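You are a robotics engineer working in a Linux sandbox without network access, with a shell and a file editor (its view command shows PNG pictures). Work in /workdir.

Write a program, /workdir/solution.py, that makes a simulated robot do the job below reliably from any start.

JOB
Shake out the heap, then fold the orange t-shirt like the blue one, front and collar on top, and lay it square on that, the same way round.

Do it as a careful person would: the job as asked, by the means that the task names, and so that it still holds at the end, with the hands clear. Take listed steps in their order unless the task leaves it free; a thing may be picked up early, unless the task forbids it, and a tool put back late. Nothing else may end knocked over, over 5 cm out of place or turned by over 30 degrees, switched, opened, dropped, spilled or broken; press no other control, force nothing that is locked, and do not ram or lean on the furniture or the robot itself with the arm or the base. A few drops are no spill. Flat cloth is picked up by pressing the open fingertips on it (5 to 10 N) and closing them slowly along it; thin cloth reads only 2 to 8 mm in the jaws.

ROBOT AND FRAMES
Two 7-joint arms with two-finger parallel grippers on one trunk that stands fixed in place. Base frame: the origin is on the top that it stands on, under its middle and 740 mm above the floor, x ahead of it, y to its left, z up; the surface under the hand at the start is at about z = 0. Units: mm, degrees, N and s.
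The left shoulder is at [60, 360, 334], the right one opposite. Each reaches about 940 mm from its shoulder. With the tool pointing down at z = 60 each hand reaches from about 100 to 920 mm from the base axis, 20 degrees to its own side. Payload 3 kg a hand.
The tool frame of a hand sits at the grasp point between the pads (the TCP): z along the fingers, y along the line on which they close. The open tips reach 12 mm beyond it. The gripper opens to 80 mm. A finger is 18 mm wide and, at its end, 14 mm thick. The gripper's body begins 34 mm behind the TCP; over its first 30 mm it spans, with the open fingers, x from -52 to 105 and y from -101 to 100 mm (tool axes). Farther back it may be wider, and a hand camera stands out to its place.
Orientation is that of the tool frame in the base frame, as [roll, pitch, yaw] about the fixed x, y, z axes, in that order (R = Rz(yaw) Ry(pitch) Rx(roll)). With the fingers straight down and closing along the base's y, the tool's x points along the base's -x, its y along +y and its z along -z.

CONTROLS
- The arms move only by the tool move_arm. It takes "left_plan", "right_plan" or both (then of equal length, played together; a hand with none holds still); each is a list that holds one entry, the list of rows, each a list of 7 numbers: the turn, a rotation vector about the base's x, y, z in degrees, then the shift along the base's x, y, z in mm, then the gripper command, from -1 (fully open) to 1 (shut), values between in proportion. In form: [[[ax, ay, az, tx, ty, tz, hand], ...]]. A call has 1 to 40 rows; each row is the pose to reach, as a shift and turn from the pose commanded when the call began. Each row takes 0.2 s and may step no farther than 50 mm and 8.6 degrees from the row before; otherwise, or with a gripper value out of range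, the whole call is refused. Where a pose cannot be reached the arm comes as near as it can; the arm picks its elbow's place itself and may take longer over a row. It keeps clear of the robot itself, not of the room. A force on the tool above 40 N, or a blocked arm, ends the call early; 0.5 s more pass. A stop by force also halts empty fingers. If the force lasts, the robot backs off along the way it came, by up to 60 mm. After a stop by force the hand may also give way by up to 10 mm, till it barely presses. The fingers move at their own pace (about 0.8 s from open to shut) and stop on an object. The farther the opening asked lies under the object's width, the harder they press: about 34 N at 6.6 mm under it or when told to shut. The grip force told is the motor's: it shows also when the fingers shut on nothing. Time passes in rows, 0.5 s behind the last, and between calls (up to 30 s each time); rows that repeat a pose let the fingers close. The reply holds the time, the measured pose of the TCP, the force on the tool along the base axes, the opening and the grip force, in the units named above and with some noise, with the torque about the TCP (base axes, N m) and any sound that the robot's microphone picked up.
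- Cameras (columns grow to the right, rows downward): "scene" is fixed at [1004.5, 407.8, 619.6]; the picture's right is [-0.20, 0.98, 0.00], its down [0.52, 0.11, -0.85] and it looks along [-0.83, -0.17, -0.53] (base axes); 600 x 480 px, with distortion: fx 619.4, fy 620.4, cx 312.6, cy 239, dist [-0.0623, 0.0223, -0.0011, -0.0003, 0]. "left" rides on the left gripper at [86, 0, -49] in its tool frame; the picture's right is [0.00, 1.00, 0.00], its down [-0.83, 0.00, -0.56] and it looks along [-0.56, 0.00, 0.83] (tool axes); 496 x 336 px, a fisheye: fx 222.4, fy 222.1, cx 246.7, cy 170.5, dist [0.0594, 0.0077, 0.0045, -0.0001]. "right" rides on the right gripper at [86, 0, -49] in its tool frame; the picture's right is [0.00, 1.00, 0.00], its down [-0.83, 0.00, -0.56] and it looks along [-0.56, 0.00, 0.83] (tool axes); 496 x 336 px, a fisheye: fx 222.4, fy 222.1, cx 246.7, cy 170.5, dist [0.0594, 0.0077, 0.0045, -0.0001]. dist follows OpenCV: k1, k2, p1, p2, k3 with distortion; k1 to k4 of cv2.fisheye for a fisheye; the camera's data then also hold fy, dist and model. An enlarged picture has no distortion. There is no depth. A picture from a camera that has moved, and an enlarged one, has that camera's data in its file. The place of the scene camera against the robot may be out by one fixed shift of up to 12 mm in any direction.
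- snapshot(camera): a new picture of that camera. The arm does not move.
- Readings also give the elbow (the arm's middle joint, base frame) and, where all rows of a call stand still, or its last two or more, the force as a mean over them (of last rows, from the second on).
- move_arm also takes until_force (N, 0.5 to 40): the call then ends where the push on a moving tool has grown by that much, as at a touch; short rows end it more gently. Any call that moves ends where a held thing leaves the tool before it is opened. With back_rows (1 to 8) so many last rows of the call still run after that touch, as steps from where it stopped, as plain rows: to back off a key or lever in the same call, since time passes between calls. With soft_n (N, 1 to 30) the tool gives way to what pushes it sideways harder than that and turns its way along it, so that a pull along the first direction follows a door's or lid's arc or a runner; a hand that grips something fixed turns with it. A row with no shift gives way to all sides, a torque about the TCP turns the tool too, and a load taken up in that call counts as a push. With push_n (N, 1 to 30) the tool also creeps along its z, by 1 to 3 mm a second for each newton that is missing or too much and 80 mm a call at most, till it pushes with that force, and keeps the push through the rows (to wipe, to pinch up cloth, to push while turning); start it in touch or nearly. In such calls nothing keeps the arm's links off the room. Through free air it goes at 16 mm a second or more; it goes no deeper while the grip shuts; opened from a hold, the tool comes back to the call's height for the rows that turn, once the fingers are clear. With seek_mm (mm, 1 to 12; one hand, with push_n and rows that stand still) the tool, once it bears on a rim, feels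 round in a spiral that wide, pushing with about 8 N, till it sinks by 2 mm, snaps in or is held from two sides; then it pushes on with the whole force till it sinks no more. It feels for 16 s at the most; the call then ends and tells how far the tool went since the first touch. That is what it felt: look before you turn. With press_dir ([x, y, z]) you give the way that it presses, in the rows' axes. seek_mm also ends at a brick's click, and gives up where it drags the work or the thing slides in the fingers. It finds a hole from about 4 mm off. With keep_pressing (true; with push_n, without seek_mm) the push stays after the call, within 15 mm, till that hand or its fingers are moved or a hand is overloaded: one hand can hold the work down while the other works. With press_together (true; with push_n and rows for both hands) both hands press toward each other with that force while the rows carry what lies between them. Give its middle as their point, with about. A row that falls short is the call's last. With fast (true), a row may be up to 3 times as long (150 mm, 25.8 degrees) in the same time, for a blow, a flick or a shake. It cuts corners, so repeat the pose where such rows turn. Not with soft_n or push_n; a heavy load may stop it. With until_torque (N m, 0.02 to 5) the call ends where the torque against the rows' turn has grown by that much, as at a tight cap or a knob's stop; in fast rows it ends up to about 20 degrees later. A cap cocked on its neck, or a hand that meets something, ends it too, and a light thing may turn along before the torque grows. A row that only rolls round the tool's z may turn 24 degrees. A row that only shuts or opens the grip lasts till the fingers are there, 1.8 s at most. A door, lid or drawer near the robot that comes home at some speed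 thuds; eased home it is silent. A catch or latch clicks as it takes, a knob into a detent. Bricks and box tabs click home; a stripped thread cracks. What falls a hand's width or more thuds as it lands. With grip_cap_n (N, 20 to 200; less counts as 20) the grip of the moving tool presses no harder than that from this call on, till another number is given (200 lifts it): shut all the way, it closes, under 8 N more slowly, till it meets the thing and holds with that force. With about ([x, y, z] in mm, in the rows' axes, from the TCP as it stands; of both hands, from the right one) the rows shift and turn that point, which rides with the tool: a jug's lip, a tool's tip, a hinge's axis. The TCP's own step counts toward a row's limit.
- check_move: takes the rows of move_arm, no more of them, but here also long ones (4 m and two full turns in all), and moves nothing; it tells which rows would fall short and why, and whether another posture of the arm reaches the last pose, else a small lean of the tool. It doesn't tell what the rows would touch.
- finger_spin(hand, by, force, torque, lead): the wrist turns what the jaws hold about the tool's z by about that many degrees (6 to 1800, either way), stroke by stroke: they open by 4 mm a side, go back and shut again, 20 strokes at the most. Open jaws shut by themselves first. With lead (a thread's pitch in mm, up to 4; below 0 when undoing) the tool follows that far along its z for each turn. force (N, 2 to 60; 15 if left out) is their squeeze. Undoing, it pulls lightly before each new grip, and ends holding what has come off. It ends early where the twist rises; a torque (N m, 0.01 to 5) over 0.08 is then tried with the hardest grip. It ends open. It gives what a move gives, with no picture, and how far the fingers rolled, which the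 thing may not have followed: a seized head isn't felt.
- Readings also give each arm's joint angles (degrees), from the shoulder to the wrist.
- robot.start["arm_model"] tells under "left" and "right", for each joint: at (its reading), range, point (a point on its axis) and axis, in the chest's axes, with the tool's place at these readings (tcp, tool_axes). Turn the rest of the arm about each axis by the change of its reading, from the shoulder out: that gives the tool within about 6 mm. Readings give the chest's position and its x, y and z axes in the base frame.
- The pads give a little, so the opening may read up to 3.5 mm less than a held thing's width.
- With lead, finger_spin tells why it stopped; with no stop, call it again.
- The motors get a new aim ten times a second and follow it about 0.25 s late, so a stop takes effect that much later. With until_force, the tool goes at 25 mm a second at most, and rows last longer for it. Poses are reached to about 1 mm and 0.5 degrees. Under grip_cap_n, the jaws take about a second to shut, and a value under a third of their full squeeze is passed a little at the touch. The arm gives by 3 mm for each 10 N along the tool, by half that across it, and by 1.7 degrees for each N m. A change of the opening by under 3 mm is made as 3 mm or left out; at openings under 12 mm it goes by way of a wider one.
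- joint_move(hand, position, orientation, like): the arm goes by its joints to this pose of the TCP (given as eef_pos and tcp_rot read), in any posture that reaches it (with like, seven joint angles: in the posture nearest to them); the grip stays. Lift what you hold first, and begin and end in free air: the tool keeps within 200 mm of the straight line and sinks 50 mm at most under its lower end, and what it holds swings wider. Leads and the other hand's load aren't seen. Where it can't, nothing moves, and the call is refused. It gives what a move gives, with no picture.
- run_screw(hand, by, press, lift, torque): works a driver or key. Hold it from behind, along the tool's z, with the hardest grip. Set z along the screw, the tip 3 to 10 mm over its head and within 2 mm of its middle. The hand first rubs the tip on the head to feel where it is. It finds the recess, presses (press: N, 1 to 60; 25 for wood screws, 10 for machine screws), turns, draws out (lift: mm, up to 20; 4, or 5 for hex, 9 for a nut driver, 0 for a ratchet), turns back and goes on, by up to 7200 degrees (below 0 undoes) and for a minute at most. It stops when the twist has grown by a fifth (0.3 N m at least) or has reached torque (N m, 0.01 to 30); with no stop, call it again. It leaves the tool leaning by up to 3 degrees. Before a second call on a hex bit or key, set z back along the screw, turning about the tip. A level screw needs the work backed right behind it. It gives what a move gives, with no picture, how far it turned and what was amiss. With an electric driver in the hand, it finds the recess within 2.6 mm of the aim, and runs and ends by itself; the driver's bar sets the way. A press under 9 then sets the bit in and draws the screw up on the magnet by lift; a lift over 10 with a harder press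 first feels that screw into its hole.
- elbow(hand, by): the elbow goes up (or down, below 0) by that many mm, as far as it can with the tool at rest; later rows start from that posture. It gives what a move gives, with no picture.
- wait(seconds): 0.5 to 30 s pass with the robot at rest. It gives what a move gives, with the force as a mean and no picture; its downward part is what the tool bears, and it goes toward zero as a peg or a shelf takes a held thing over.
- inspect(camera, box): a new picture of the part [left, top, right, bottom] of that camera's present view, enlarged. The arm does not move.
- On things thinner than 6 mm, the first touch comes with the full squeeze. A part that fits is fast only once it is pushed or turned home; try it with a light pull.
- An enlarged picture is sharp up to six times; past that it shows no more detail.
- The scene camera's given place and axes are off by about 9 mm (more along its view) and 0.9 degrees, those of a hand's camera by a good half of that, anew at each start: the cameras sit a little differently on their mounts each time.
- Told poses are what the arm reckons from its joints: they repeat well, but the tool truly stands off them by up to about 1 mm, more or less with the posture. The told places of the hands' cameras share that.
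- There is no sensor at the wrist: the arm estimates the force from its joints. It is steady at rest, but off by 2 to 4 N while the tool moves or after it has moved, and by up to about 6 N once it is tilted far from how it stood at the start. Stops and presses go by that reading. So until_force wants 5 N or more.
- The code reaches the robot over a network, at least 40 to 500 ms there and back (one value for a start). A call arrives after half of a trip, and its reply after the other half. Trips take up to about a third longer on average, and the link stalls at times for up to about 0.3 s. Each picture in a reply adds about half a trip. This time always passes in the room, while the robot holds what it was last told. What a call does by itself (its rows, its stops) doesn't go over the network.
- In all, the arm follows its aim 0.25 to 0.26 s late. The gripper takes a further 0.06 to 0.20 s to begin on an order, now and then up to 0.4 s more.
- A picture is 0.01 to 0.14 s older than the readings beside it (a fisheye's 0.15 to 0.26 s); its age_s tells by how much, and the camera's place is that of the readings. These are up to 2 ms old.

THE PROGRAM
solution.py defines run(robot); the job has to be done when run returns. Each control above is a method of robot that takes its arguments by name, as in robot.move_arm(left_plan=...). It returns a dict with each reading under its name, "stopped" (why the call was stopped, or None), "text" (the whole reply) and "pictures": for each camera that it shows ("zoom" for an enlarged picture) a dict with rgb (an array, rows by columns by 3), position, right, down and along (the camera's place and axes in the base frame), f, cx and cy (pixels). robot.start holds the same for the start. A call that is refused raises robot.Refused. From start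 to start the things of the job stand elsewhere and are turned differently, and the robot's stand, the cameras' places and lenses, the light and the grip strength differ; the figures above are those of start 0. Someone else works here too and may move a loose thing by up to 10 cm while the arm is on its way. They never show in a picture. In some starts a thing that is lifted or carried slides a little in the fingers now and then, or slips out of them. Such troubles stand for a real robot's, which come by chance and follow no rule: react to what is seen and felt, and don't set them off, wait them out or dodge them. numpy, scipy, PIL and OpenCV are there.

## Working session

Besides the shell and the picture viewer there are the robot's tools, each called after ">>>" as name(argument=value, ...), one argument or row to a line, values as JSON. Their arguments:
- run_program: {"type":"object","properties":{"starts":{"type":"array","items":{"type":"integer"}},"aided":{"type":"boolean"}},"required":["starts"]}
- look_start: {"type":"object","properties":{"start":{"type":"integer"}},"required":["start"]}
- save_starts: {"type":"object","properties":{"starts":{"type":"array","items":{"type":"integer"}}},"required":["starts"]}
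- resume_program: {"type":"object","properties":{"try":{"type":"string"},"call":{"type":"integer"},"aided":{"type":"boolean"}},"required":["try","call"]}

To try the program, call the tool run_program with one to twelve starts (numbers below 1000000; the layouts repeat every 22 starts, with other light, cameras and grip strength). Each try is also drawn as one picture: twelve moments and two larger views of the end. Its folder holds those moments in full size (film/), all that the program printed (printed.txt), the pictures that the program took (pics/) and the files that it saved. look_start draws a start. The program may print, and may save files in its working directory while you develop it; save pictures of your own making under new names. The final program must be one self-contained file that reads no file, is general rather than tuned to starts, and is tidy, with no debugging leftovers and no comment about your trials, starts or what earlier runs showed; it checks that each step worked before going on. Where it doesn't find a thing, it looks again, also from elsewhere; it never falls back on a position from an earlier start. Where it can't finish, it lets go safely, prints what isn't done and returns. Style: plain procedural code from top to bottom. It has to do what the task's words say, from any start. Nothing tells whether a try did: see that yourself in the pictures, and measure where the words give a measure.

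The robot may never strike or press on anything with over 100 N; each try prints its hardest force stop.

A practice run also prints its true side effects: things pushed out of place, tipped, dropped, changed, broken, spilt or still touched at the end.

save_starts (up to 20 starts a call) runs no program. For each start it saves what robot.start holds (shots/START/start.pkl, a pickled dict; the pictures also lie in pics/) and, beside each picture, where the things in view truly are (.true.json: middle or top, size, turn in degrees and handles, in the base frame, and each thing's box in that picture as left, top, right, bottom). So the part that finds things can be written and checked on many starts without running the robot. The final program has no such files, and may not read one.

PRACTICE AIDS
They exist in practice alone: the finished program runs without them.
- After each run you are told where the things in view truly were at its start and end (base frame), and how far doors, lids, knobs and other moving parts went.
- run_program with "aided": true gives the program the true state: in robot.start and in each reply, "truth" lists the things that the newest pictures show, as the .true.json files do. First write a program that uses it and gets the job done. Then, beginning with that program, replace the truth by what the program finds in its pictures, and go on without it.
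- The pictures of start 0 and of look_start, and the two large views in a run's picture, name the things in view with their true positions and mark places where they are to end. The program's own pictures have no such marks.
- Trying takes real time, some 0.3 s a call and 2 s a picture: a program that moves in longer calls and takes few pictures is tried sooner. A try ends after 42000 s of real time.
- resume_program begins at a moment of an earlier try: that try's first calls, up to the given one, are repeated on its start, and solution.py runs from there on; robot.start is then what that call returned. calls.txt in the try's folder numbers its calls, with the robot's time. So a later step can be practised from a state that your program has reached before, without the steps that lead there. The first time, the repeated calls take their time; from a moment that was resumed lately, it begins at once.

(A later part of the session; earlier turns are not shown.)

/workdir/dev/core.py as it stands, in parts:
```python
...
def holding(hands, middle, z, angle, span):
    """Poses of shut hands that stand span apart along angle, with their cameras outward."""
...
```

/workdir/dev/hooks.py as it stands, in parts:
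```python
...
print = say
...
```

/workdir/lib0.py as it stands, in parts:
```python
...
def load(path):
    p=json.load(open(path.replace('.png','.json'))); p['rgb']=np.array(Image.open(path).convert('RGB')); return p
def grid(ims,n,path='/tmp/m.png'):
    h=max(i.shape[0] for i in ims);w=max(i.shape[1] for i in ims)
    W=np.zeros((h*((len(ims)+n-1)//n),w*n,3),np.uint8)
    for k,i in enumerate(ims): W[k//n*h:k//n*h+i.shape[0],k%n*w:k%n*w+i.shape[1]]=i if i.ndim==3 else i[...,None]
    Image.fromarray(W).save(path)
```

View /tmp/m.png

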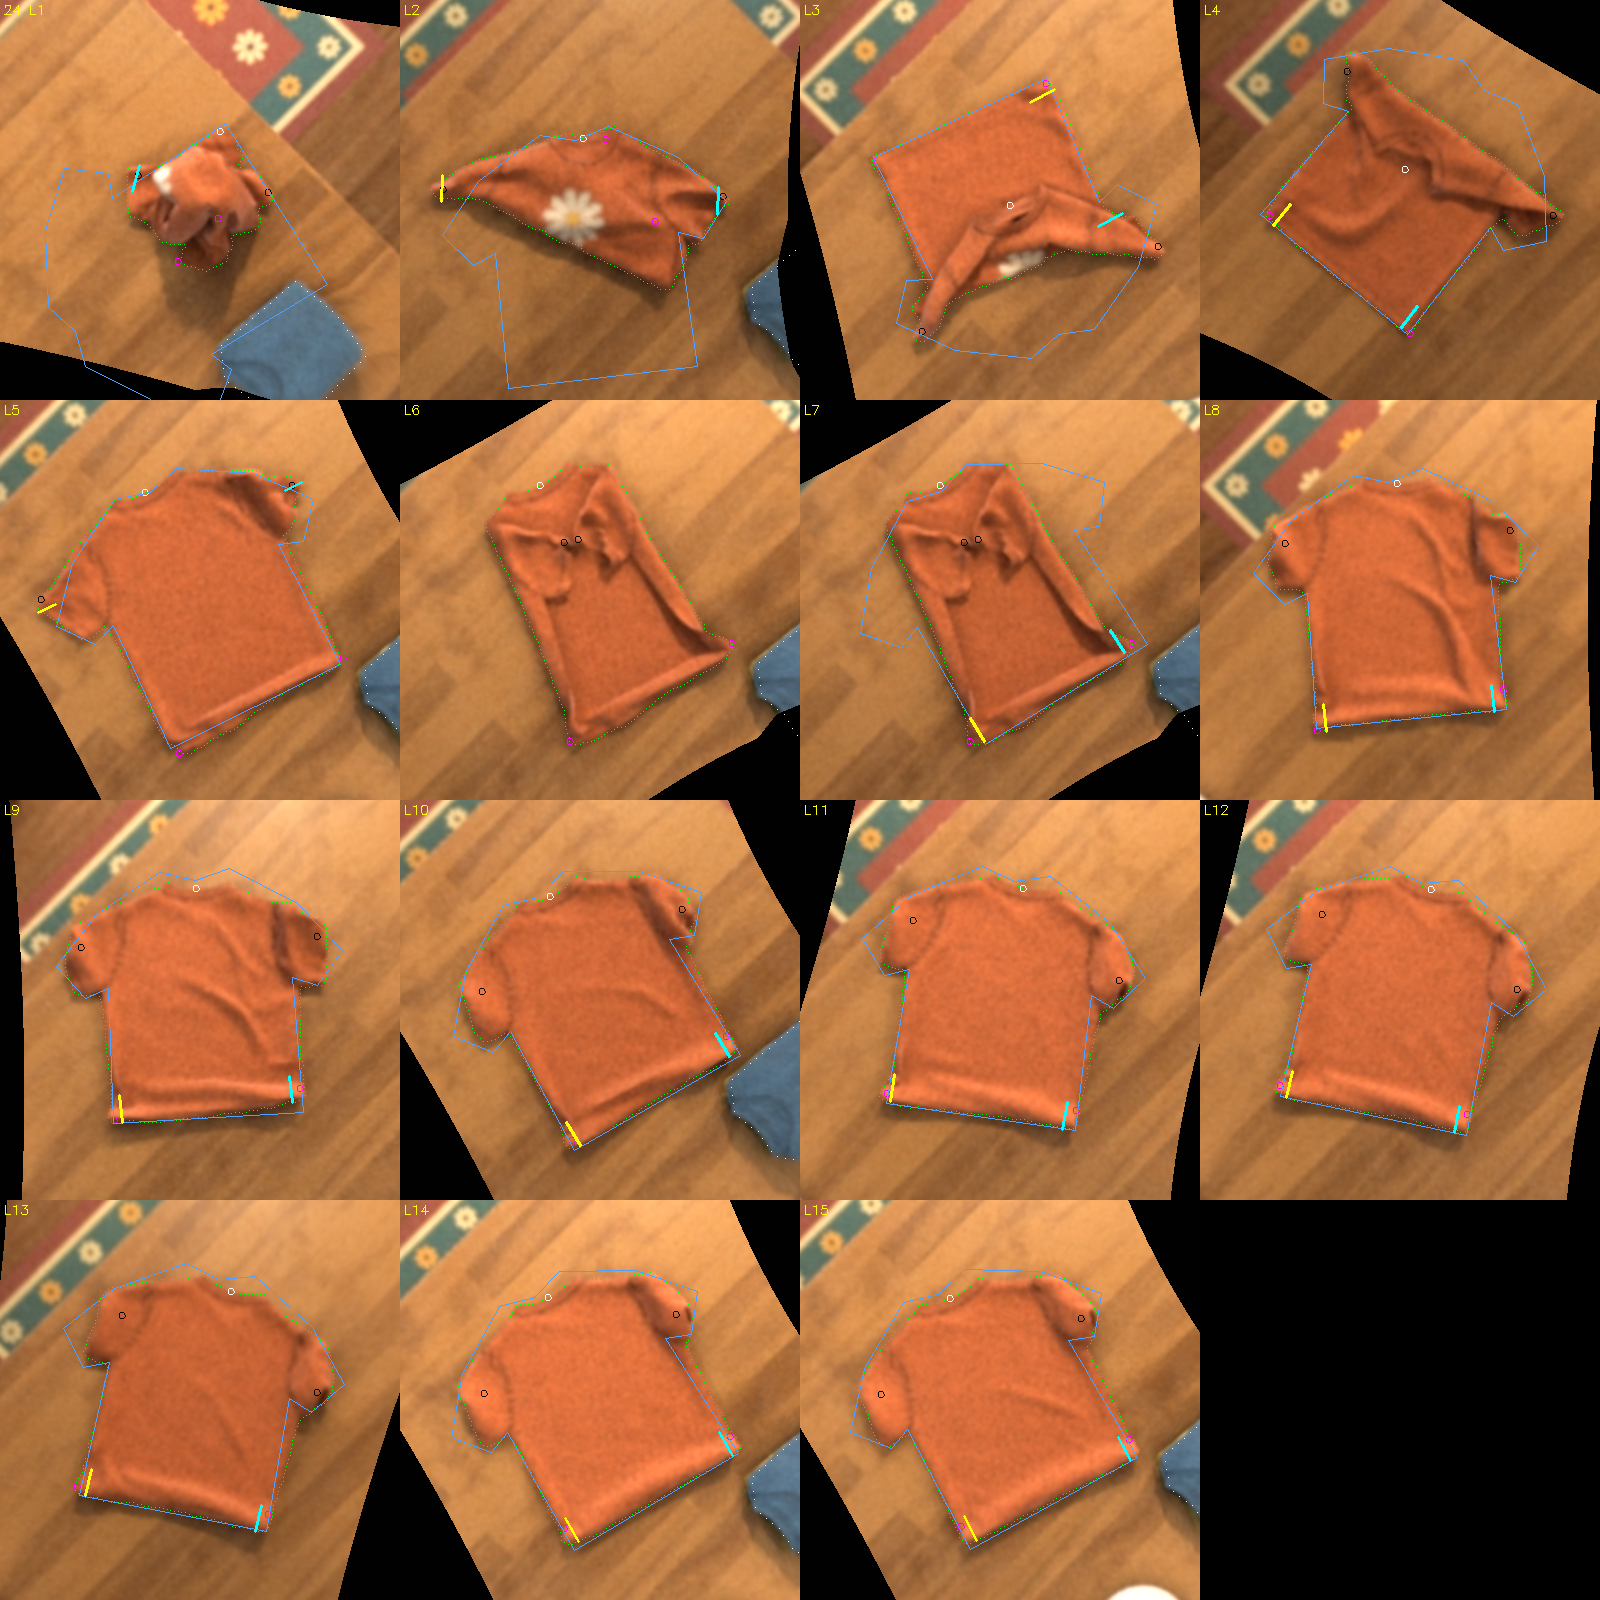

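```bash
cd /workdir && cat runs/019_start24/log.txt | cut -c1-220; cat lib0.py; python3 - <<'E'
import pickle,numpy as np
S=pickle.load(open('dev/scenes.pkl','rb'))
for k,v in S.items(): print(k, {a:(np.round(b,1) if not isinstance(b,tuple) else [np.round(x,2) for x in b]) for a,b in v.items() if a in('heap',)}, np.round(v['pile'][0]), round(np.angle(v['pile'][1],deg=True)), np.angle(v['table'][0],deg=True).round(), v['table'][1].round())
E
```

```text
survey t=8 (552.40518744551-365.95793374019183j) ('(313,-496)@133', 38, [515.0, 257.0, 257.0, 801.0], [[0.4, 1.9, -4.8, 0.3, 0.0, 0.5], [3.6, -3.0, 0.0, -0.2, 0.6, 0.2]])
   pile (314,-498)@133
L1 t=16 real=26 call=15 step=None mid (551,-362) area 28 print 656 whole True
   fit (345,-163)@122 all 0.17 hem 0.45 top 0.00 shoulders 0.00
   pinch t=24 r[565, -262, 15, 75, 0] op 4.0
   release t=35 r[484, 71, 23, 90, 0] op 3.6
L2 t=38 real=171 call=26 step=heap mid (464,-166) area 56 print 3750 whole True
   fit (567,-128)@7 all 0.31 hem 0.00 top 0.53 shoulders 0.81
   pinch t=47 l[462, 70, 14, -92, 1] op 3.8 r[443, -341, 15, 87, 0] op 3.4
   release t=56 l[231, 86, 22, -69, 0] op 3.8 r[363, -264, 22, 111, 0] op 3.2
   elbow off left 122 [429.0, 400.0, 320.0, -45.0, 0.0, 32.0, 0.0] [30.8, -37.2, -34.4, 149.9, -22.2, 63.7, -32.9]
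L3 t=60 real=288 call=37 step=sleeves mid (426,-35) area 79 print 1044 whole True
   fit (210,-130)@-156 all 0.45 hem 0.98 top 0.06 shoulders 0.00
   pinch t=68 l[573, -82, 15, -152, 0] op 3.6 r[387, -184, 17, 29, 0] op 2.9
   release t=77 l[356, 209, 22, -31, 0] op 3.4 r[543, 96, 22, 149, 0] op 2.7
L4 t=81 real=403 call=48 step=side mid (377,42) area 85 print 0 whole True
   fit (553,-95)@-39 all 0.50 hem 0.98 top 0.11 shoulders 0.00
   pinch t=90 l[370, 206, 16, -129, 0] op 2.9 r[217, 15, 14, 52, 0] op 3.4
   release t=100 l[236, -121, 22, -61, 0] op 2.7 r[357, -340, 22, 119, 0] op 3.4
   elbow off right 177 [343.0, -348.0, 117.0, 119.0, 4.0, 0.0, 8.0] [-58.5, -32.2, 75.1, 167.7, 50.7, 44.2, -152.1]
   elbow off right 308 [409.0, -99.0, 463.0, 120.0, -22.0, 32.0, 0.0] [-43.5, -61.8, 58.0, 119.8, 29.2, 90.0, -116.5]
L5 t=105 real=508 call=59 step=hem mid (437,-145) area 116 print 0 whole True
   fit (610,-64)@26 all 0.64 hem 0.69 top 0.59 shoulders 0.98
   pinch t=114 l[431, 71, 15, -154, 0] op 2.7
   release t=116 l[512, -106, 26, -154, 0] op 2.7
   pinch t=125 r[601, -274, 14, 26, 0] op 3.6
   release t=127 r[524, -130, 27, 27, 0] op 3.6
L6 t=130 real=603 call=74 step=sleeves in mid (426,-154) area 84 print 0 whole True
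step broken off: the sleeves do not lie folded
   put_down t=130 l[430, 401, 319, -45, 0] op 80.0 r[490, -114, 462, 30, -22] op 80.0 ["right joints allow a turn about the tool's z of: [180.0, -200.0]"]
L7 t=133 real=605 call=77 step=sleeves in mid (426,-154) area 85 print 0 whole True
   fit (601,-60)@32 all 0.39 hem 0.68 top 0.25 shoulders 0.66
   pinch t=142 l[249, -111, 17, -58, 0] op 3.4 r[379, -321, 15, 122, 0] op 4.2
   release t=152 l[246, 123, 22, -85, 0] op 3.4 r[268, -130, 21, 95, 0] op 3.8
L8 t=156 real=736 call=88 step=hem mid (414,15) area 107 print 0 whole True
   fit (605,32)@6 all 0.72 hem 1.00 top 0.51 shoulders 0.67
step broken off: stopped in row 5 (right hand): the arm was blocked; the commanded pose is now the measured one
   put_down t=166 l[235, 130, 17, -83, -3] op 27.7 r[265, -130, 16, 96, 0] op 27.9 ["left joints allow a turn about the tool's z of: [230.0, 0.0]", "right joints allow a turn about the tool's z of: [230.0, -100.0]", 'the
L9 t=175 real=804 call=100 step=hem mid (403,12) area 107 print 0 whole True
   fit (596,20)@3 all 0.63 hem 0.82 top 0.48 shoulders 0.20
   pinch t=185 l[257, 135, 16, -84, -3] op 4.2 r[288, -124, 15, 96, 0] op 4.6
   release t=196 l[265, -146, 23, -61, 0] op 4.2 r[394, -374, 24, 119, 0] op 4.4
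L10 t=201 real=953 call=111 step=hem mid (452,-195) area 106 print 0 whole True
   fit (619,-96)@30 all 0.66 hem 0.94 top 0.49 shoulders 0.46
   pinch t=211 l[269, -147, 17, -60, 0] op 4.2 r[402, -369, 15, 120, 0] op 4.4
   release t=220 l[274, 143, 22, -99, 0] op 4.2 r[232, -116, 22, 81, 0] op 4.2
step broken off: a hand fell short
   put_down t=226 l[333, 193, 183, -83, -4] op 79.6 r[292, -42, 255, 79, -14] op 79.6 ['left hand out of reach, approached as far as the arm can: row 2 (row 2: the arm would meet the other arm; short by 35.0 mm and 6.0 d
L11 t=229 real=1087 call=124 step=hem mid (392,-9) area 107 print 0 whole True
   fit (584,-35)@-8 all 0.68 hem 0.96 top 0.52 shoulders 0.50
   pinch t=238 l[279, 149, 16, -99, -4] op 4.2 r[237, -111, 15, 81, 0] op 6.5
   release t=249 l[288, 148, 22, -102, 0] op 4.2 r[230, -107, 22, 78, 0] op 6.5
L12 t=253 real=1212 call=135 step=hem mid (395,-20) area 106 print 0 whole True
   fit (584,-58)@-12 all 0.68 hem 0.94 top 0.53 shoulders 0.56
   pinch t=263 l[288, 141, 15, -102, 0] op 3.6 r[234, -109, 15, 78, 0] op 4.8
step broken off: stopped in row 1 (right hand): the arm was blocked (arm near the robot's body); the commanded pose is now the measured one
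   put_down t=264 l[292, 142, 50, -101, 0] op 3.6 r[242, -108, 50, 79, 0] op 4.8 ["left joints allow a turn about the tool's z of: [200.0, -230.0]", "right joints allow a turn about the tool's z of: [180.0, -240.0]", 'ha
L13 t=273 real=1284 call=148 step=hem mid (396,-20) area 106 print 0 whole True
   fit (590,-52)@-11 all 0.63 hem 0.96 top 0.46 shoulders 0.34
   elbow off left 354 [272.0, 147.0, 60.0, -102.0, -5.0, 40.0, -0.0] [150.8, 60.7, -76.1, 162.4, 87.5, 56.6, -107.7]
   pinch t=283 l[292, 143, 16, -102, 0] op 4.4 r[237, -112, 14, 78, 0] op 6.7
   release t=292 l[259, -117, 21, -60, 0] op 4.2 r[388, -345, 22, 120, 0] op 6.5
L14 t=297 real=1411 call=159 step=hem mid (446,-163) area 106 print 0 whole True
   fit (612,-58)@31 all 0.60 hem 0.86 top 0.47 shoulders 0.33
   pinch t=307 l[268, -113, 17, -61, 0] op 4.4 r[397, -343, 15, 119, 0] op 6.1
   release t=316 l[224, -97, 21, -62, 0] op 4.2 r[349, -328, 22, 118, 2] op 4.9
L15 t=321 real=1525 call=170 step=hem mid (412,-144) area 106 print 0 whole True
   fit (582,-45)@29 all 0.61 hem 0.90 top 0.45 shoulders 0.24
   pinch t=332 l[236, -92, 15, -62, 0] op 6.3 r[355, -322, 16, 117, 11] op 4.9
   release t=342 l[301, 76, 22, -87, 0] op 6.1 r[314, -186, 22, 93, 0] op 4.8
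Traceback (most recent call last):
  File "solution.py", line 1207, in run
    try: _run(_Spy(robot))
         ~~~~^^^^^^^^^^^^^
  File "solution.py", line 1111, in run
    done = advance()
  File "solution.py", line 1139, in g
    if before: before(*a, **k)
               ~~~~~~^^^^^^^^^
  File "solution.py", line 1189, in _before_adv
    if now["reply"]["time"] - now["robot"].start["time"] > LIMIT: raise SystemError("dev time limit")
                                                                  ^^^^^^^^^^^^^^^^^^^^^^^^^^^^^^^^^^^
SystemError: dev time limit

end t=346 real=1666
import numpy as np, cv2, pickle, json
def project(p,P):
    P=np.asarray(P,float); d=P-np.asarray(p['position'])
    x=d@np.asarray(p['right']);y=d@np.asarray(p['down']);z=d@np.asarray(p['along'])
    m=p.get('model'); k=p.get('dist')
    if m=='fisheye':
        r=np.hypot(x,y)+1e-9; t=np.arctan2(r,z); td=t*(1+k[0]*t**2+k[1]*t**4+k[2]*t**6+k[3]*t**8)
        u=x/r*td; v=y/r*td; ok=t<1.25
    else:
        zz=np.maximum(z,1e-3);u=x/zz;v=y/zz; r2=u*u+v*v; ok=(z>1)&(r2<1.5)
        if k is not None:
            s=1+k[0]*r2+k[1]*r2**2+k[4]*r2**3
            u,v=u*s+2*k[2]*u*v+k[3]*(r2+2*u*u), v*s+k[2]*(r2+2*v*v)+2*k[3]*u*v
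    return p['cx']+p['f']*u, p['cy']+p.get('fy',p['f'])*v, ok
def topview(p,x0,x1,y0,y1,res=2,z=0):
    # rows: x from x1 down to x0; columns: y from y1 to y0
    X,Y=np.meshgrid(np.arange(x1,x0,-res),np.arange(y1,y0,-res),indexing='ij')
    u,v,ok=project(p,np.stack([X,Y,np.full_like(X,z)],-1))
    u=np.where(ok,u,-10);v=np.where(ok,v,-10)
    return cv2.remap(np.ascontiguousarray(p['rgb']),u.astype('f4'),v.astype('f4'),cv2.INTER_LINEAR)
from PIL import Image
def load(path):
    p=json.load(open(path.replace('.png','.json'))); p['rgb']=np.array(Image.open(path).convert('RGB')); return p
def grid(ims,n,path='/tmp/m.png'):
    h=max(i.shape[0] for i in ims);w=max(i.shape[1] for i in ims)
    W=np.zeros((h*((len(ims)+n-1)//n),w*n,3),np.uint8)
    for k,i in enumerate(ims): W[k//n*h:k//n*h+i.shape[0],k%n*w:k%n*w+i.shape[1]]=i if i.ndim==3 else i[...,None]
    Image.fromarray(W).save(path)
0 {'heap': np.complex128(396.1+241.6j)} (535-1j) -134 [  45.  135. -135.  -45.] [646. 257. 257. 530.]
1 {'heap': np.complex128(385.8-390.7j)} (186-561j) 148 [  45.  135. -135.  -45.] [371. 257. 406. 700.]
2 {'heap': np.complex128(548.6-359.6j)} (312-497j) 134 [  44.  134. -136.  -46.] [521. 260. 255. 794.]
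3 {'heap': np.complex128(190.2+154.3j)} (393+16j) -120 [  45.  135. -135.  -45.] [452. 257. 257. 427.]
5 {'heap': np.complex128(336.4+194.3j)} (513-10j) -142 [  45.  135. -135.  -45.] [548. 257. 257. 531.]
6 {'heap': np.complex128(364.9+217.7j)} (512-5j) -124 [  45.  135. -135.  -45.] [598. 257. 257. 531.]
7 {'heap': np.complex128(332.8+250j)} (432+0j) -137 [  45.  135. -135.  -45.] [550. 257. 257. 481.]
9 {'heap': np.complex128(315.6+280.2j)} (420+42j) -153 [  45.  135. -135.  -45.] [548. 257. 257. 425.]
10 {'heap': np.complex128(326.2+453.7j)} (582+298j) -96 [  0.  90. 180. -90.] [725. 550.  70. 710.]
12 {'heap': np.complex128(283.4+289.2j)} (415+57j) -127 [  45.  135. -135.  -45.] [546. 257. 257. 428.]
14 {'heap': np.complex128(319.5+173.6j)} (488-23j) -135 [  45.  135. -135.  -45.] [550. 257. 257. 532.]
19 {'heap': np.complex128(341.7+120.5j)} (525-6j) -131 [  45.  135. -135.  -45.] [548. 257. 257. 530.]
```

```bash
cd /workdir && cat dev/cal.py | head -40; cat dev/t1.py; ls shots; ls shots/4 shots/4/pics
```

```text
import sys; sys.path.insert(0,'/workdir')
from lib0 import load, grid
import glob, time, json
import numpy as np, cv2
from scipy.spatial.transform import Rotation as Rot
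from scipy.optimize import least_squares

def rays(p, uv):
    K = np.array([[p["f"], 0, p["cx"]], [0, p["fy"], p["cy"]], [0, 0, 1]])
    n = cv2.fisheye.undistortPoints(np.array(uv, float).reshape(-1, 1, 2), K, np.array(p["dist"][:4], float)).reshape(-1, 2)
    d = np.c_[n, np.ones(len(n))]
    return d / np.linalg.norm(d, axis=1)[:, None]

def axes(p): return np.array([p["right"], p["down"], p["along"]], float).T

def calibrate(pics):
    sift = cv2.SIFT_create(1500, contrastThreshold=0.012)
    feats = []
    for h, p in pics:
        grey = np.log(p["rgb"].astype("f4").mean(2) + 8)
        grey = np.clip(128 + 110 * (grey - cv2.GaussianBlur(grey, (0, 0), 20)), 0, 255).astype("u1")
        v, u = np.indices(grey.shape)
        keep = (v < p["cy"] + 58) & (np.hypot(u - p["cx"], v - p["cy"]) < p["f"] * 1.0)
        k, d = sift.detectAndCompute(grey, keep.astype("u1"))
        feats.append((rays(p, np.array([q.pt for q in k]) - 0.25), d))
    pairs = []
    for i in range(len(pics)):
        for j in range(i):
            (a, da), (b, db) = feats[i], feats[j]
            m = np.array([(x.queryIdx, x.trainIdx) for x, y in cv2.BFMatcher().knnMatch(da, db, k=2) if x.distance < 0.75 * y.distance]).reshape(-1, 2).astype(int)
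            pairs += [(i, j, *a[k], *b[l]) for k, l in m]
    pairs = np.array(pairs)
    which = np.array([h == "right" for h, p in pics], int)
    R0 = np.array([axes(p) for h, p in pics]); P0 = np.array([p["position"] for h, p in pics], float)
    def meet(x, pr):
        x = x.reshape(2, 6)[which]
        R = R0 @ Rot.from_rotvec(x[:, 3:], degrees=True).as_matrix()
        P = P0 + np.einsum("nij,nj->ni", R0, x[:, :3])
        i, j = pr[:, :2].astype(int).T
        a, b = np.einsum("nij,nj->ni", R[i], pr[:, 2:5]), np.einsum("nij,nj->ni", R[j], pr[:, 5:8])
import sys; sys.path.insert(0,'/workdir'); sys.path.insert(0,'/workdir/dev')
import cal, time, json, pickle
from lib0 import grid
exec(''.join(open(f'/workdir/dev/parts/{n}.py').read() for n in ('1_head','2_arms','3_sight')))
def truth(s): return {t['name']: t for c in ['scene','left','right'] for t in json.load(open(f'/workdir/shots/{s}/pics/000_{c}.true.json'))['things']}
ims=[]; SC={}
np.set_printoptions(precision=1,suppress=True,linewidth=200)
for s in [0,1,2,3,5,6,7,9,10,12,14,19]:
    pics=[{**p,'hand':h} for h,p in cal.survey(s)]; scene.clear(); T=truth(s); t=[time.time()]
    calibrate(pics); t.append(time.time()); pics=[corrected(p) for p in pics]
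    ok=find_pile(pics); t.append(time.time())
    if not ok: print(s,'NO PILE'); continue
    find_table(pics); t.append(time.time())
    col=median_seen([from_above(p,25) for p in pics]); sh=find_shirt(col); t.append(time.time())
    b=T['folded blue t-shirt']; fr=(b['centre'][0]+1j*b['centre'][1],heading(b['yaw']+90))
    print(s,np.diff(t),'pile',np.round(local(fr,scene['pile'][0]),1),round(np.angle(scene['pile'][1]/fr[1],deg=True),1),'top',round(scene['pile_top'],1),'table',np.angle(scene['table'][0][0],deg=True).round(1),scene['table'][1].round(),'heap',np.round(sh['middle']),T['orange t-shirt']['centre'])
    SC[s]=dict(scene); SC[s]['heap']=sh['middle']
    p0=scene['pile']
    for p in pics[:2]:
        scene['pile']=(p0[0]+60-50j,p0[1]*heading(12)); t0=time.time(); follow_pile([p]); print('    follow',np.round(local(fr,scene['pile'][0]),1),round(np.angle(scene['pile'][1]/fr[1],deg=True),1),round(time.time()-t0,2),end='')
    print(); scene['pile']=p0
    im=np.clip(np.exp(col)*1.3,0,255).astype('u1')
    im[abs(outside(scene['table'],GRID))<2]=(0,255,0); im[abs(off_pile(GRID))<2]=255; im[sh['mask']&grown(~sh['mask'],3)]=(255,255,0)
    ims.append(cv2.resize(im[::-1,::-1],None,fx=.66,fy=.66,interpolation=cv2.INTER_AREA))
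grid(ims,4); pickle.dump(SC,open('/workdir/dev/scenes.pkl','wb'))
0
1
10
11
12
13
14
15
16
17
18
19
2
3
4
5
6
7
8
9
shots/4:
pics
start.pkl

shots/4/pics:
000_left.json
000_left.png
000_left.true.json
000_right.json
000_right.png
000_right.true.json
000_scene.json
000_scene.png
000_scene.true.json
```

```bash
cd /workdir && python3 dev/t1.py | cut -c1-200
```

```text
0 [1.  0.3 2.3 0.3] pile -3.9j -0.3 top 41.2 table 45.0 [646. 257. 257. 525.] heap (396+242j) [400.0, 246.0, 33.0]
    follow (-2-6j) -0.4 0.04    follow (2.7-2.6j) -0.2 0.04
1 [0.9 0.2 2.5 0.3] pile (-0.6-8.9j) -0.2 top 43.0 table 45.0 [371. 257. 405. 700.] heap (386-391j) [390.0, -398.0, 33.0]
    follow (5-12.4j) -1.5 0.04    follow (-0.6-9j) -0.3 0.04
2 [1.  0.3 2.4 0.3] pile (1.1-3.9j) -0.8 top 37.7 table 44.5 [521. 260. 255. 798.] heap (549-360j) [556.0, -365.0, 33.0]
    follow (5-5.5j) -0.8 0.03    follow (1.5-3.7j) -0.3 0.04
3 [1.  0.3 2.3 0.2] pile (-3-2.7j) -0.4 top 40.7 table 45.0 [449. 257. 257. 431.] heap (190+154j) [188.0, 156.0, 33.0]
    follow (-5.4-3.7j) -0.5 0.04    follow (-0.3-1.7j) -0.5 0.04
5 [0.9 0.3 2.3 0.3] pile (0.2-1.6j) 0.0 top 41.1 table 45.0 [548. 257. 257. 530.] heap (336+194j) [339.0, 199.0, 33.0]
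    follow (-1.6-3.5j) -0.4 0.04    follow (2.1+0.3j) 0.5 0.04
6 [0.9 0.3 2.1 0.2] pile (-1.3-2.2j) 0.1 top 39.6 table 45.0 [598. 257. 257. 530.] heap (365+218j) [367.0, 222.0, 33.0]
    follow (-3.3-3.1j) 0.0 0.04    follow (1.5-1.1j) 0.1 0.04
7 [0.9 0.3 2.3 0.2] pile (-2.5-2.1j) 0.3 top 41.1 table 45.0 [550. 257. 257. 481.] heap (333+250j) [332.0, 256.0, 33.0]
    follow (-4.9-3.1j) 0.0 0.04    follow (-0.1-0.4j) 0.8 0.04
9 [0.9 0.3 2.3 0.3] pile (-1.5-0.5j) -0.9 top 41.2 table 45.0 [548. 257. 257. 429.] heap (316+280j) [316.0, 286.0, 33.0]
    follow (-2.9-2.9j) -1.2 0.04    follow 1.7j -0.3 0.04
10 [1.2 0.3 2.1 0.2] pile (2.8-2.4j) -0.7 top 39.6 table 0.0 [728. 545.  70. 710.] heap (363+431j) [363.0, 434.0, 33.0]
    follow (1.4-3.1j) -0.7 0.04    follow (6.7-2.7j) -0.6 0.04
12 [0.9 0.3 2.3 0.2] pile (-1.3-0.6j) -0.1 top 41.3 table 45.0 [546. 257. 257. 428.] heap (283+289j) [284.0, 293.0, 33.0]
    follow (-3.6-1.5j) -0.4 0.04    follow (1.5+0.7j) 0.2 0.04
14 [0.8 0.3 2.3 0.2] pile (-2.5-2.5j) 0.2 top 40.6 table 45.0 [550. 257. 257. 527.] heap (320+174j) [321.0, 176.0, 33.0]
    follow (-4.5-4.4j) 0.1 0.04    follow (-0.1-0.7j) 0.3 0.04
19 [0.7 0.2 2.5 0.3] pile (1.1-2.3j) -0.3 top 40.2 table 45.5 [544. 255. 260. 532.] heap (342+120j) [345.0, 123.0, 33.0]
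    follow (-1.5-3.6j) -0.5 0.04    follow (3.3-0.8j) -0.4 0.04
```

View /tmp/m.png

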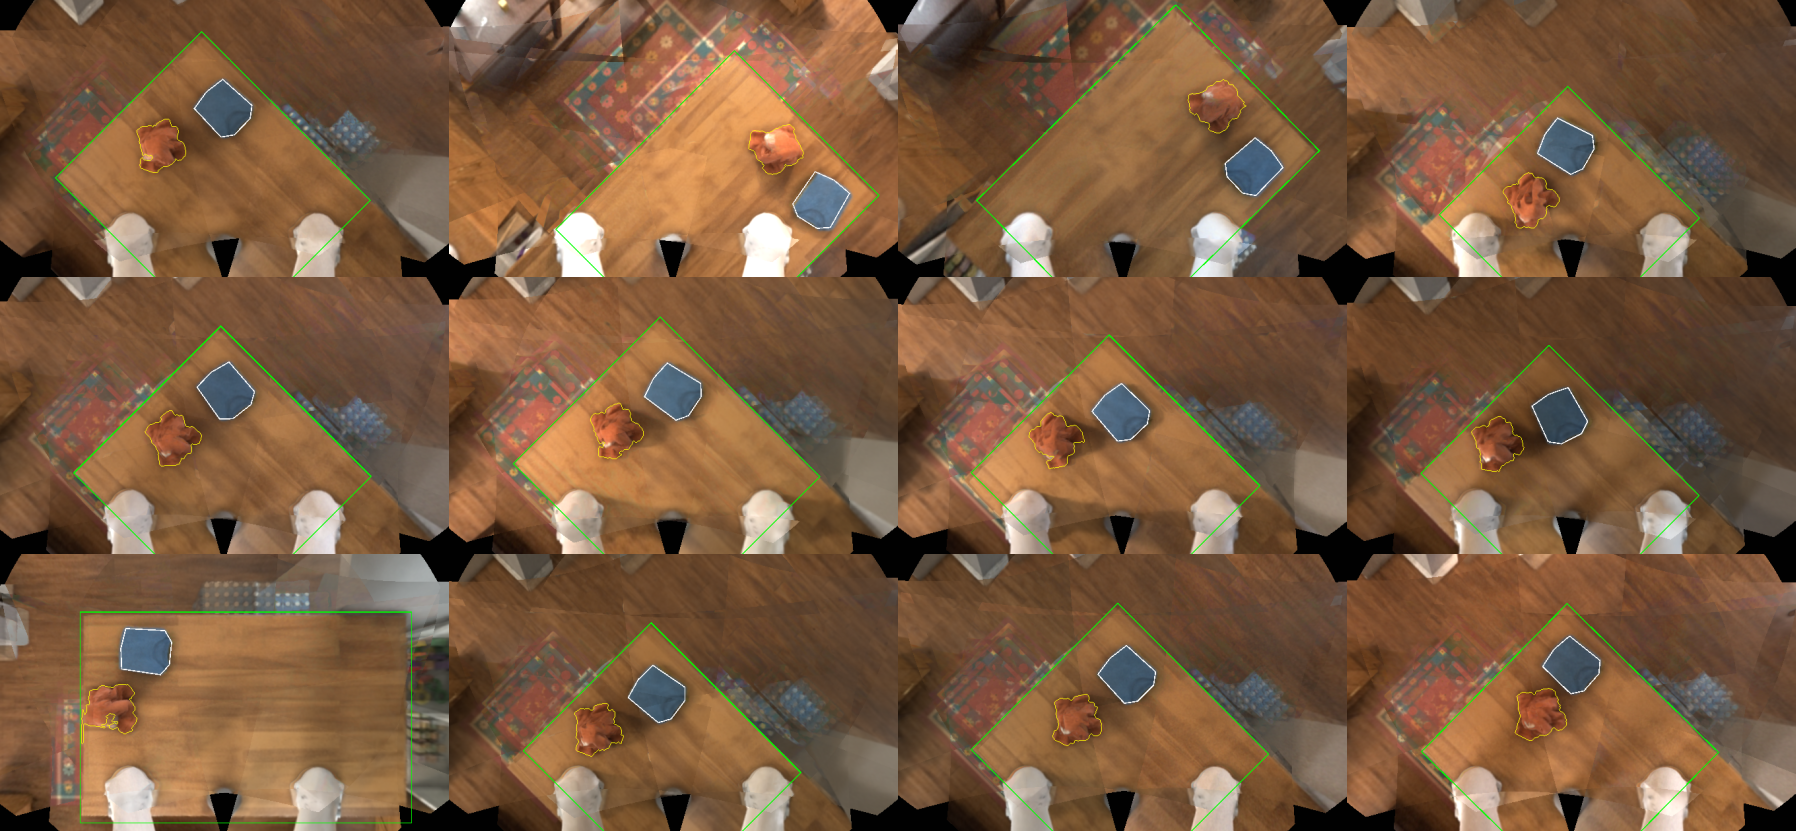

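```bash
cd /workdir
cat dev/e12.py dev/e13.py dev/c6.py | head -120; sed -n 38,46p runs/008_start186/calls.txt | cut -c1-200; python3 - <<'E'
import pickle,numpy as np,json
for s in range(20):
    p=json.load(open(f'/workdir/shots/{s}/pics/000_scene.json')); print(s,np.round(p['position']),np.round(p['along'],2),round(p['f']),end=' | ')
    if s%2: print()
import glob
for f in sorted(glob.glob('runs/019_start24/s_*.pkl'))[:8]:
    d=pickle.load(open(f,'rb')); print([t.get('lies_open') for t in d['truth'] if 'own_corners' in t],end=' ')
E
```

```text
def both(*pts):
    y = {h: S[h][1] for h in HANDS}
    return {h: [pose(x, y[h], z) for x, z in pts] for h in HANDS}


def iron(h, d, n=55):
    p, d = S[h][:2].copy(), unit(d)
    return [pose(*(p + 6 * d), gap=12), pose(*(p + 12 * d), gap=24), pose(), pose(*(p + 35 * d)), pose(*(p + n * d)), pose(z=80), pose(z=140)]


def run(robot):
    begin(robot)
    grab("left", (545, 177), (0, -1), 28)
    swing("left", np.array([540, 46]), 60, 28)
    let_go("left", (0, -1), 30, 8)
    grab("right", (545, -173), (0, 1), 28)
    swing("right", np.array([540, -44]), 60, 32)
    let_go("right", (0, 1), 30, 8)
    look([460, 0], "sl", "left")
    go({"left": [PARK["left"]]}, 100)
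    grab2({"left": (626, 68), "right": (626, -66)}, (-1, 0), 28)
    go(both((585, 100), (520, 220), (420, 330), (380, 440)))
    log("hang", robot.inspect(camera="scene", box=[0, 100, 400, 420]))
    go(both((300, 410), (300, 370), (400, 300), (470, 215), (500, 170)))
    log("mid", robot.inspect(camera="scene", box=[0, 160, 400, 480]))
    go(both((470, 185), (400, 165), (340, 110), (305, 40)))
    log("end")
    go({h: iron(h, (-1, 0), 60) + [pose(330)] for h in HANDS})
    look([460, 0], "half", "left")
    robot.inspect(camera="scene", box=[0, 300, 240, 480])
def run(robot):
    begin(robot)
    X = 2
    c, f = np.array([584.0, 299]), unit([0.087, 0.996])
    h = "left"
    if X == 2:
        grab(h, (458, 10), (-1, 0), 44, force=9)
        y0 = S[h][3]
        go({h: [pose(400, 10, 90), pose(340, 10, 200), pose(z=250), pose(*(c - f * 95), 250, y0 + 85)]})
        log("hang", robot.inspect(camera="scene", box=[0, 160, 400, 480]))
        go({h: [pose(*(c - f * 85), 205), pose(*(c - f * 10), 140), pose(*(c + f * 55), 68)]})
        log("laid")
        p = S[h][:2].copy()
        go({h: [pose(*(p + f * 10), gap=20), pose(*(p + f * 22), gap=44), pose(), pose(z=100), pose(z=180)]})
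    look([560, 290], "done", "left")
    robot.inspect(camera="left", box=[148, 40, 348, 200])
PARK = {h: pose(440, 360 * SIDE[h], 300, -20 * SIDE[h], 0, 0, 80) for h in HANDS}
SEQ = [0]


def look(c, tag, h="right", z=400):
    o = HANDS[h == "left"]
    p = pose(0, 0, 0, 0, -25, 0, 80)
    p[:3] = np.array([c[0] - 20, c[1], z]) - turn_of(p).apply(CAM)
    if np.linalg.norm((S[o] - PARK[o])[:3]) > 20:
        go({o: [PARK[o]]}, 100)
    go({h: [p]}, 100)
    r = S["robot"].snapshot(camera=h)
    o = log(tag, r)
    rgb, ok, XY = top_view(r["pictures"][h], c, 225, 8, 1)
    rgb[::50, ::5] = 255
    rgb[25::50, ::5] = rgb[::5, 25::50] = 255
    rgb = top_view(r["pictures"][h], c, 225, 8, 1)[0]
    for k in range(25, 450, 50):
        rgb[k, 25::50] = 255
    SEQ[0] += 1
    if "start" in os.getcwd():
        cv2.imwrite(f"v_{SEQ[0]}{tag}.png", rgb[::-1, ::-1, ::-1])
    return o


def yaw_for(h, d):
    a = np.degrees(np.arctan2(d[1], d[0])) + 90
    return (a + 45 * SIDE[h] + 90) % 180 - 90 - 45 * SIDE[h]


def grab(h, edge, d, gap, out=2, top=0, force=7):
    """pinch across an edge; d points inward"""
    o = HANDS[h == "left"]
    if np.linalg.norm((S[o] - PARK[o])[:3]) > 20:
        go({o: [PARK[o]]}, 100)
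    edge, d = np.array(edge, float), unit(d)
    c = edge + d * (gap / 2 - out)
    go({h: [pose(*c, 130, yaw_for(h, d), 0, 0, gap), pose(z=60 + top)]}, 100)
    go({h: [pose(z=35 + top), pose(z=24 + top)]})
    go({h: [pose()] * 4 + [pose(*(c + d * (gap - g) / 2), gap=g) for g in (gap * .7, max(gap * .4, 12), 0)] + [pose()]}, push_n=force)
    log("pinched")
    return edge + d * (gap - out)


def swing(h, q, hgt, z1=26, n=6):
    p = S[h][:2].copy()
    z0 = S[h][2]
    go({h: [pose(*(p + (q - p) * (1 - np.cos(a)) / 2), z0 + (z1 - z0) * a / np.pi + hgt * np.sin(a)) for a in np.linspace(0, np.pi, n + 1)[1:]]})
    log("swung")


def let_go(h, d, gap=40, sweep=15):
    p = S[h][:2].copy()
    d = unit(d)
    go({h: [pose(*(p + d * gap / 4), gap=gap / 2), pose(*(p + d * gap / 2), gap=gap), pose(), pose(*(p + d * (gap / 2 + sweep)), S[h][2] + 15), pose(z=S[h][2] + 55), pose(z=140)]})


def grab2(E, d, gap, out=2, top=0, tilt=10, force=7):
    d = unit(d)
    C = {h: np.array(E[h], float) + d * (gap / 2 - out) for h in HANDS}
    e = unit(C["right"] - C["left"])
    Y = {h: heading(h, e * SIDE[h]) for h in HANDS}
    go({h: [pose(*(C[h] - e * SIDE[h] * 90), 200, Y[h], tilt, 0, gap)] for h in HANDS}, 100)
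    go({h: [pose(*C[h], 70 + top), pose(z=35 + top), pose(z=24 + top)] for h in HANDS})
    go({h: [pose()] * 4 + [pose(*(C[h] + d * (gap - g) / 2), gap=g) for g in (gap * .7, max(gap * .4, 12), 0)] + [pose()] for h in HANDS}, push_n=force, press_dir=[0, 0, -1])
    log("pinched")


def swing2(v, hgt, z1=26, n=8, spread=0):
    v = np.array(v, float)
    e = unit(S["left"][:2] - S["right"][:2])
    go({h: [pose(*(S[h][:2] + v * (1 - np.cos(a)) / 2 + e * SIDE[h] * spread / 2), S[h][2] + (z1 - S[h][2]) * a / np.pi + hgt * np.sin(a)) for a in np.linspace(0, np.pi, n + 1)[1:]] for h in HANDS})
    log("swung")

38 82.2 s snapshot
39 84.8 s move_arm
40 85.0 s snapshot
41 90.1 s move_arm
42 92.1 s move_arm
43 94.0 s move_arm
44 94.1 s snapshot
45 94.5 s snapshot
0 [1004.  408.  620.] [-0.83 -0.17 -0.53] 619 | 1 [648. 443. 345.] [-0.4  -0.9  -0.15] 619 | 
2 [ 859. -801.  569.] [-0.55  0.65 -0.52] 619 | 3 [859. 341. 843.] [-0.64 -0.36 -0.68] 619 | 
4 [839. 602. 691.] [-0.62 -0.45 -0.64] 590 | 5 [1036.  285.  689.] [-0.84 -0.08 -0.54] 619 | 
6 [-45. 756. 406.] [ 0.75 -0.61 -0.27] 619 | 7 [882. 312. 810.] [-0.72 -0.07 -0.69] 563 | 
8 [979. 498. 593.] [-0.82 -0.28 -0.5 ] 596 | 9 [827. 646. 589.] [-0.67 -0.57 -0.48] 604 | 
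10 [862. 263. 816.] [-0.67 -0.03 -0.74] 584 | 11 [926. 826. 994.] [-0.5  -0.54 -0.68] 619 | 
12 [576. 634. 707.] [-0.48 -0.57 -0.67] 619 | 13 [857. 311. 781.] [-0.61 -0.25 -0.75] 619 | 
14 [ 10. 615. 678.] [ 0.51 -0.59 -0.62] 619 | 15 [1063.  464.  640.] [-0.84 -0.28 -0.47] 567 | 
16 [857. 719. 660.] [-0.53 -0.61 -0.59] 619 | 17 [974. -15. 671.] [-0.72 -0.31 -0.62] 619 | 
18 [1041.  487.  600.] [-0.81 -0.34 -0.49] 577 | 19 [236. 741. 616.] [ 0.23 -0.81 -0.53] 619 | 
[0.23] [0.46] [0.66] [0.69] [0.95] [0.69] [0.69] [0.86] 
```

```bash
cd /workdir && ls runs/016_start186 runs/016_start186/pics runs/017_start186 runs/017_start186/pics; tail -5 runs/016_start186/calls.txt; python3 - <<'E'
from lib0 import *
import glob
fs=sorted(glob.glob('runs/016_start186/v_*.png'))+sorted(glob.glob('runs/017_start186/v_*.png'))+sorted(glob.glob('runs/016_start186/pics/*zoom*.png'))[-3:]+sorted(glob.glob('runs/017_start186/pics/*zoom*.png'))[-2:]
print(fs)
grid([cv2.resize(np.array(Image.open(f).convert('RGB')),(450,450)) for f in fs],4)
E
```

```text
runs/016_start186:
calls.txt
film
film.png
log.txt
pics
printed.txt
solution.py
v_1sl.png
v_2half.png

runs/016_start186/pics:
079_left.json
079_left.png
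087_zoom.json
087_zoom.png
090_zoom.json
090_zoom.png
096_left.json
096_left.png
097_zoom.json
097_zoom.png

runs/017_start186:
calls.txt
film
film.png
log.txt
pics
printed.txt
solution.py
v_1done.png

runs/017_start186/pics:
102_zoom.json
102_zoom.png
107_left.json
107_left.png
108_zoom.json
108_zoom.png
68 145.9 s move_arm
69 148.2 s move_arm
70 150.8 s move_arm
71 151.0 s snapshot
72 151.3 s inspect
['runs/016_start186/v_1sl.png', 'runs/016_start186/v_2half.png', 'runs/017_start186/v_1done.png', 'runs/016_start186/pics/087_zoom.png', 'runs/016_start186/pics/090_zoom.png', 'runs/016_start186/pics/097_zoom.png', 'runs/017_start186/pics/102_zoom.png', 'runs/017_start186/pics/108_zoom.png']
```

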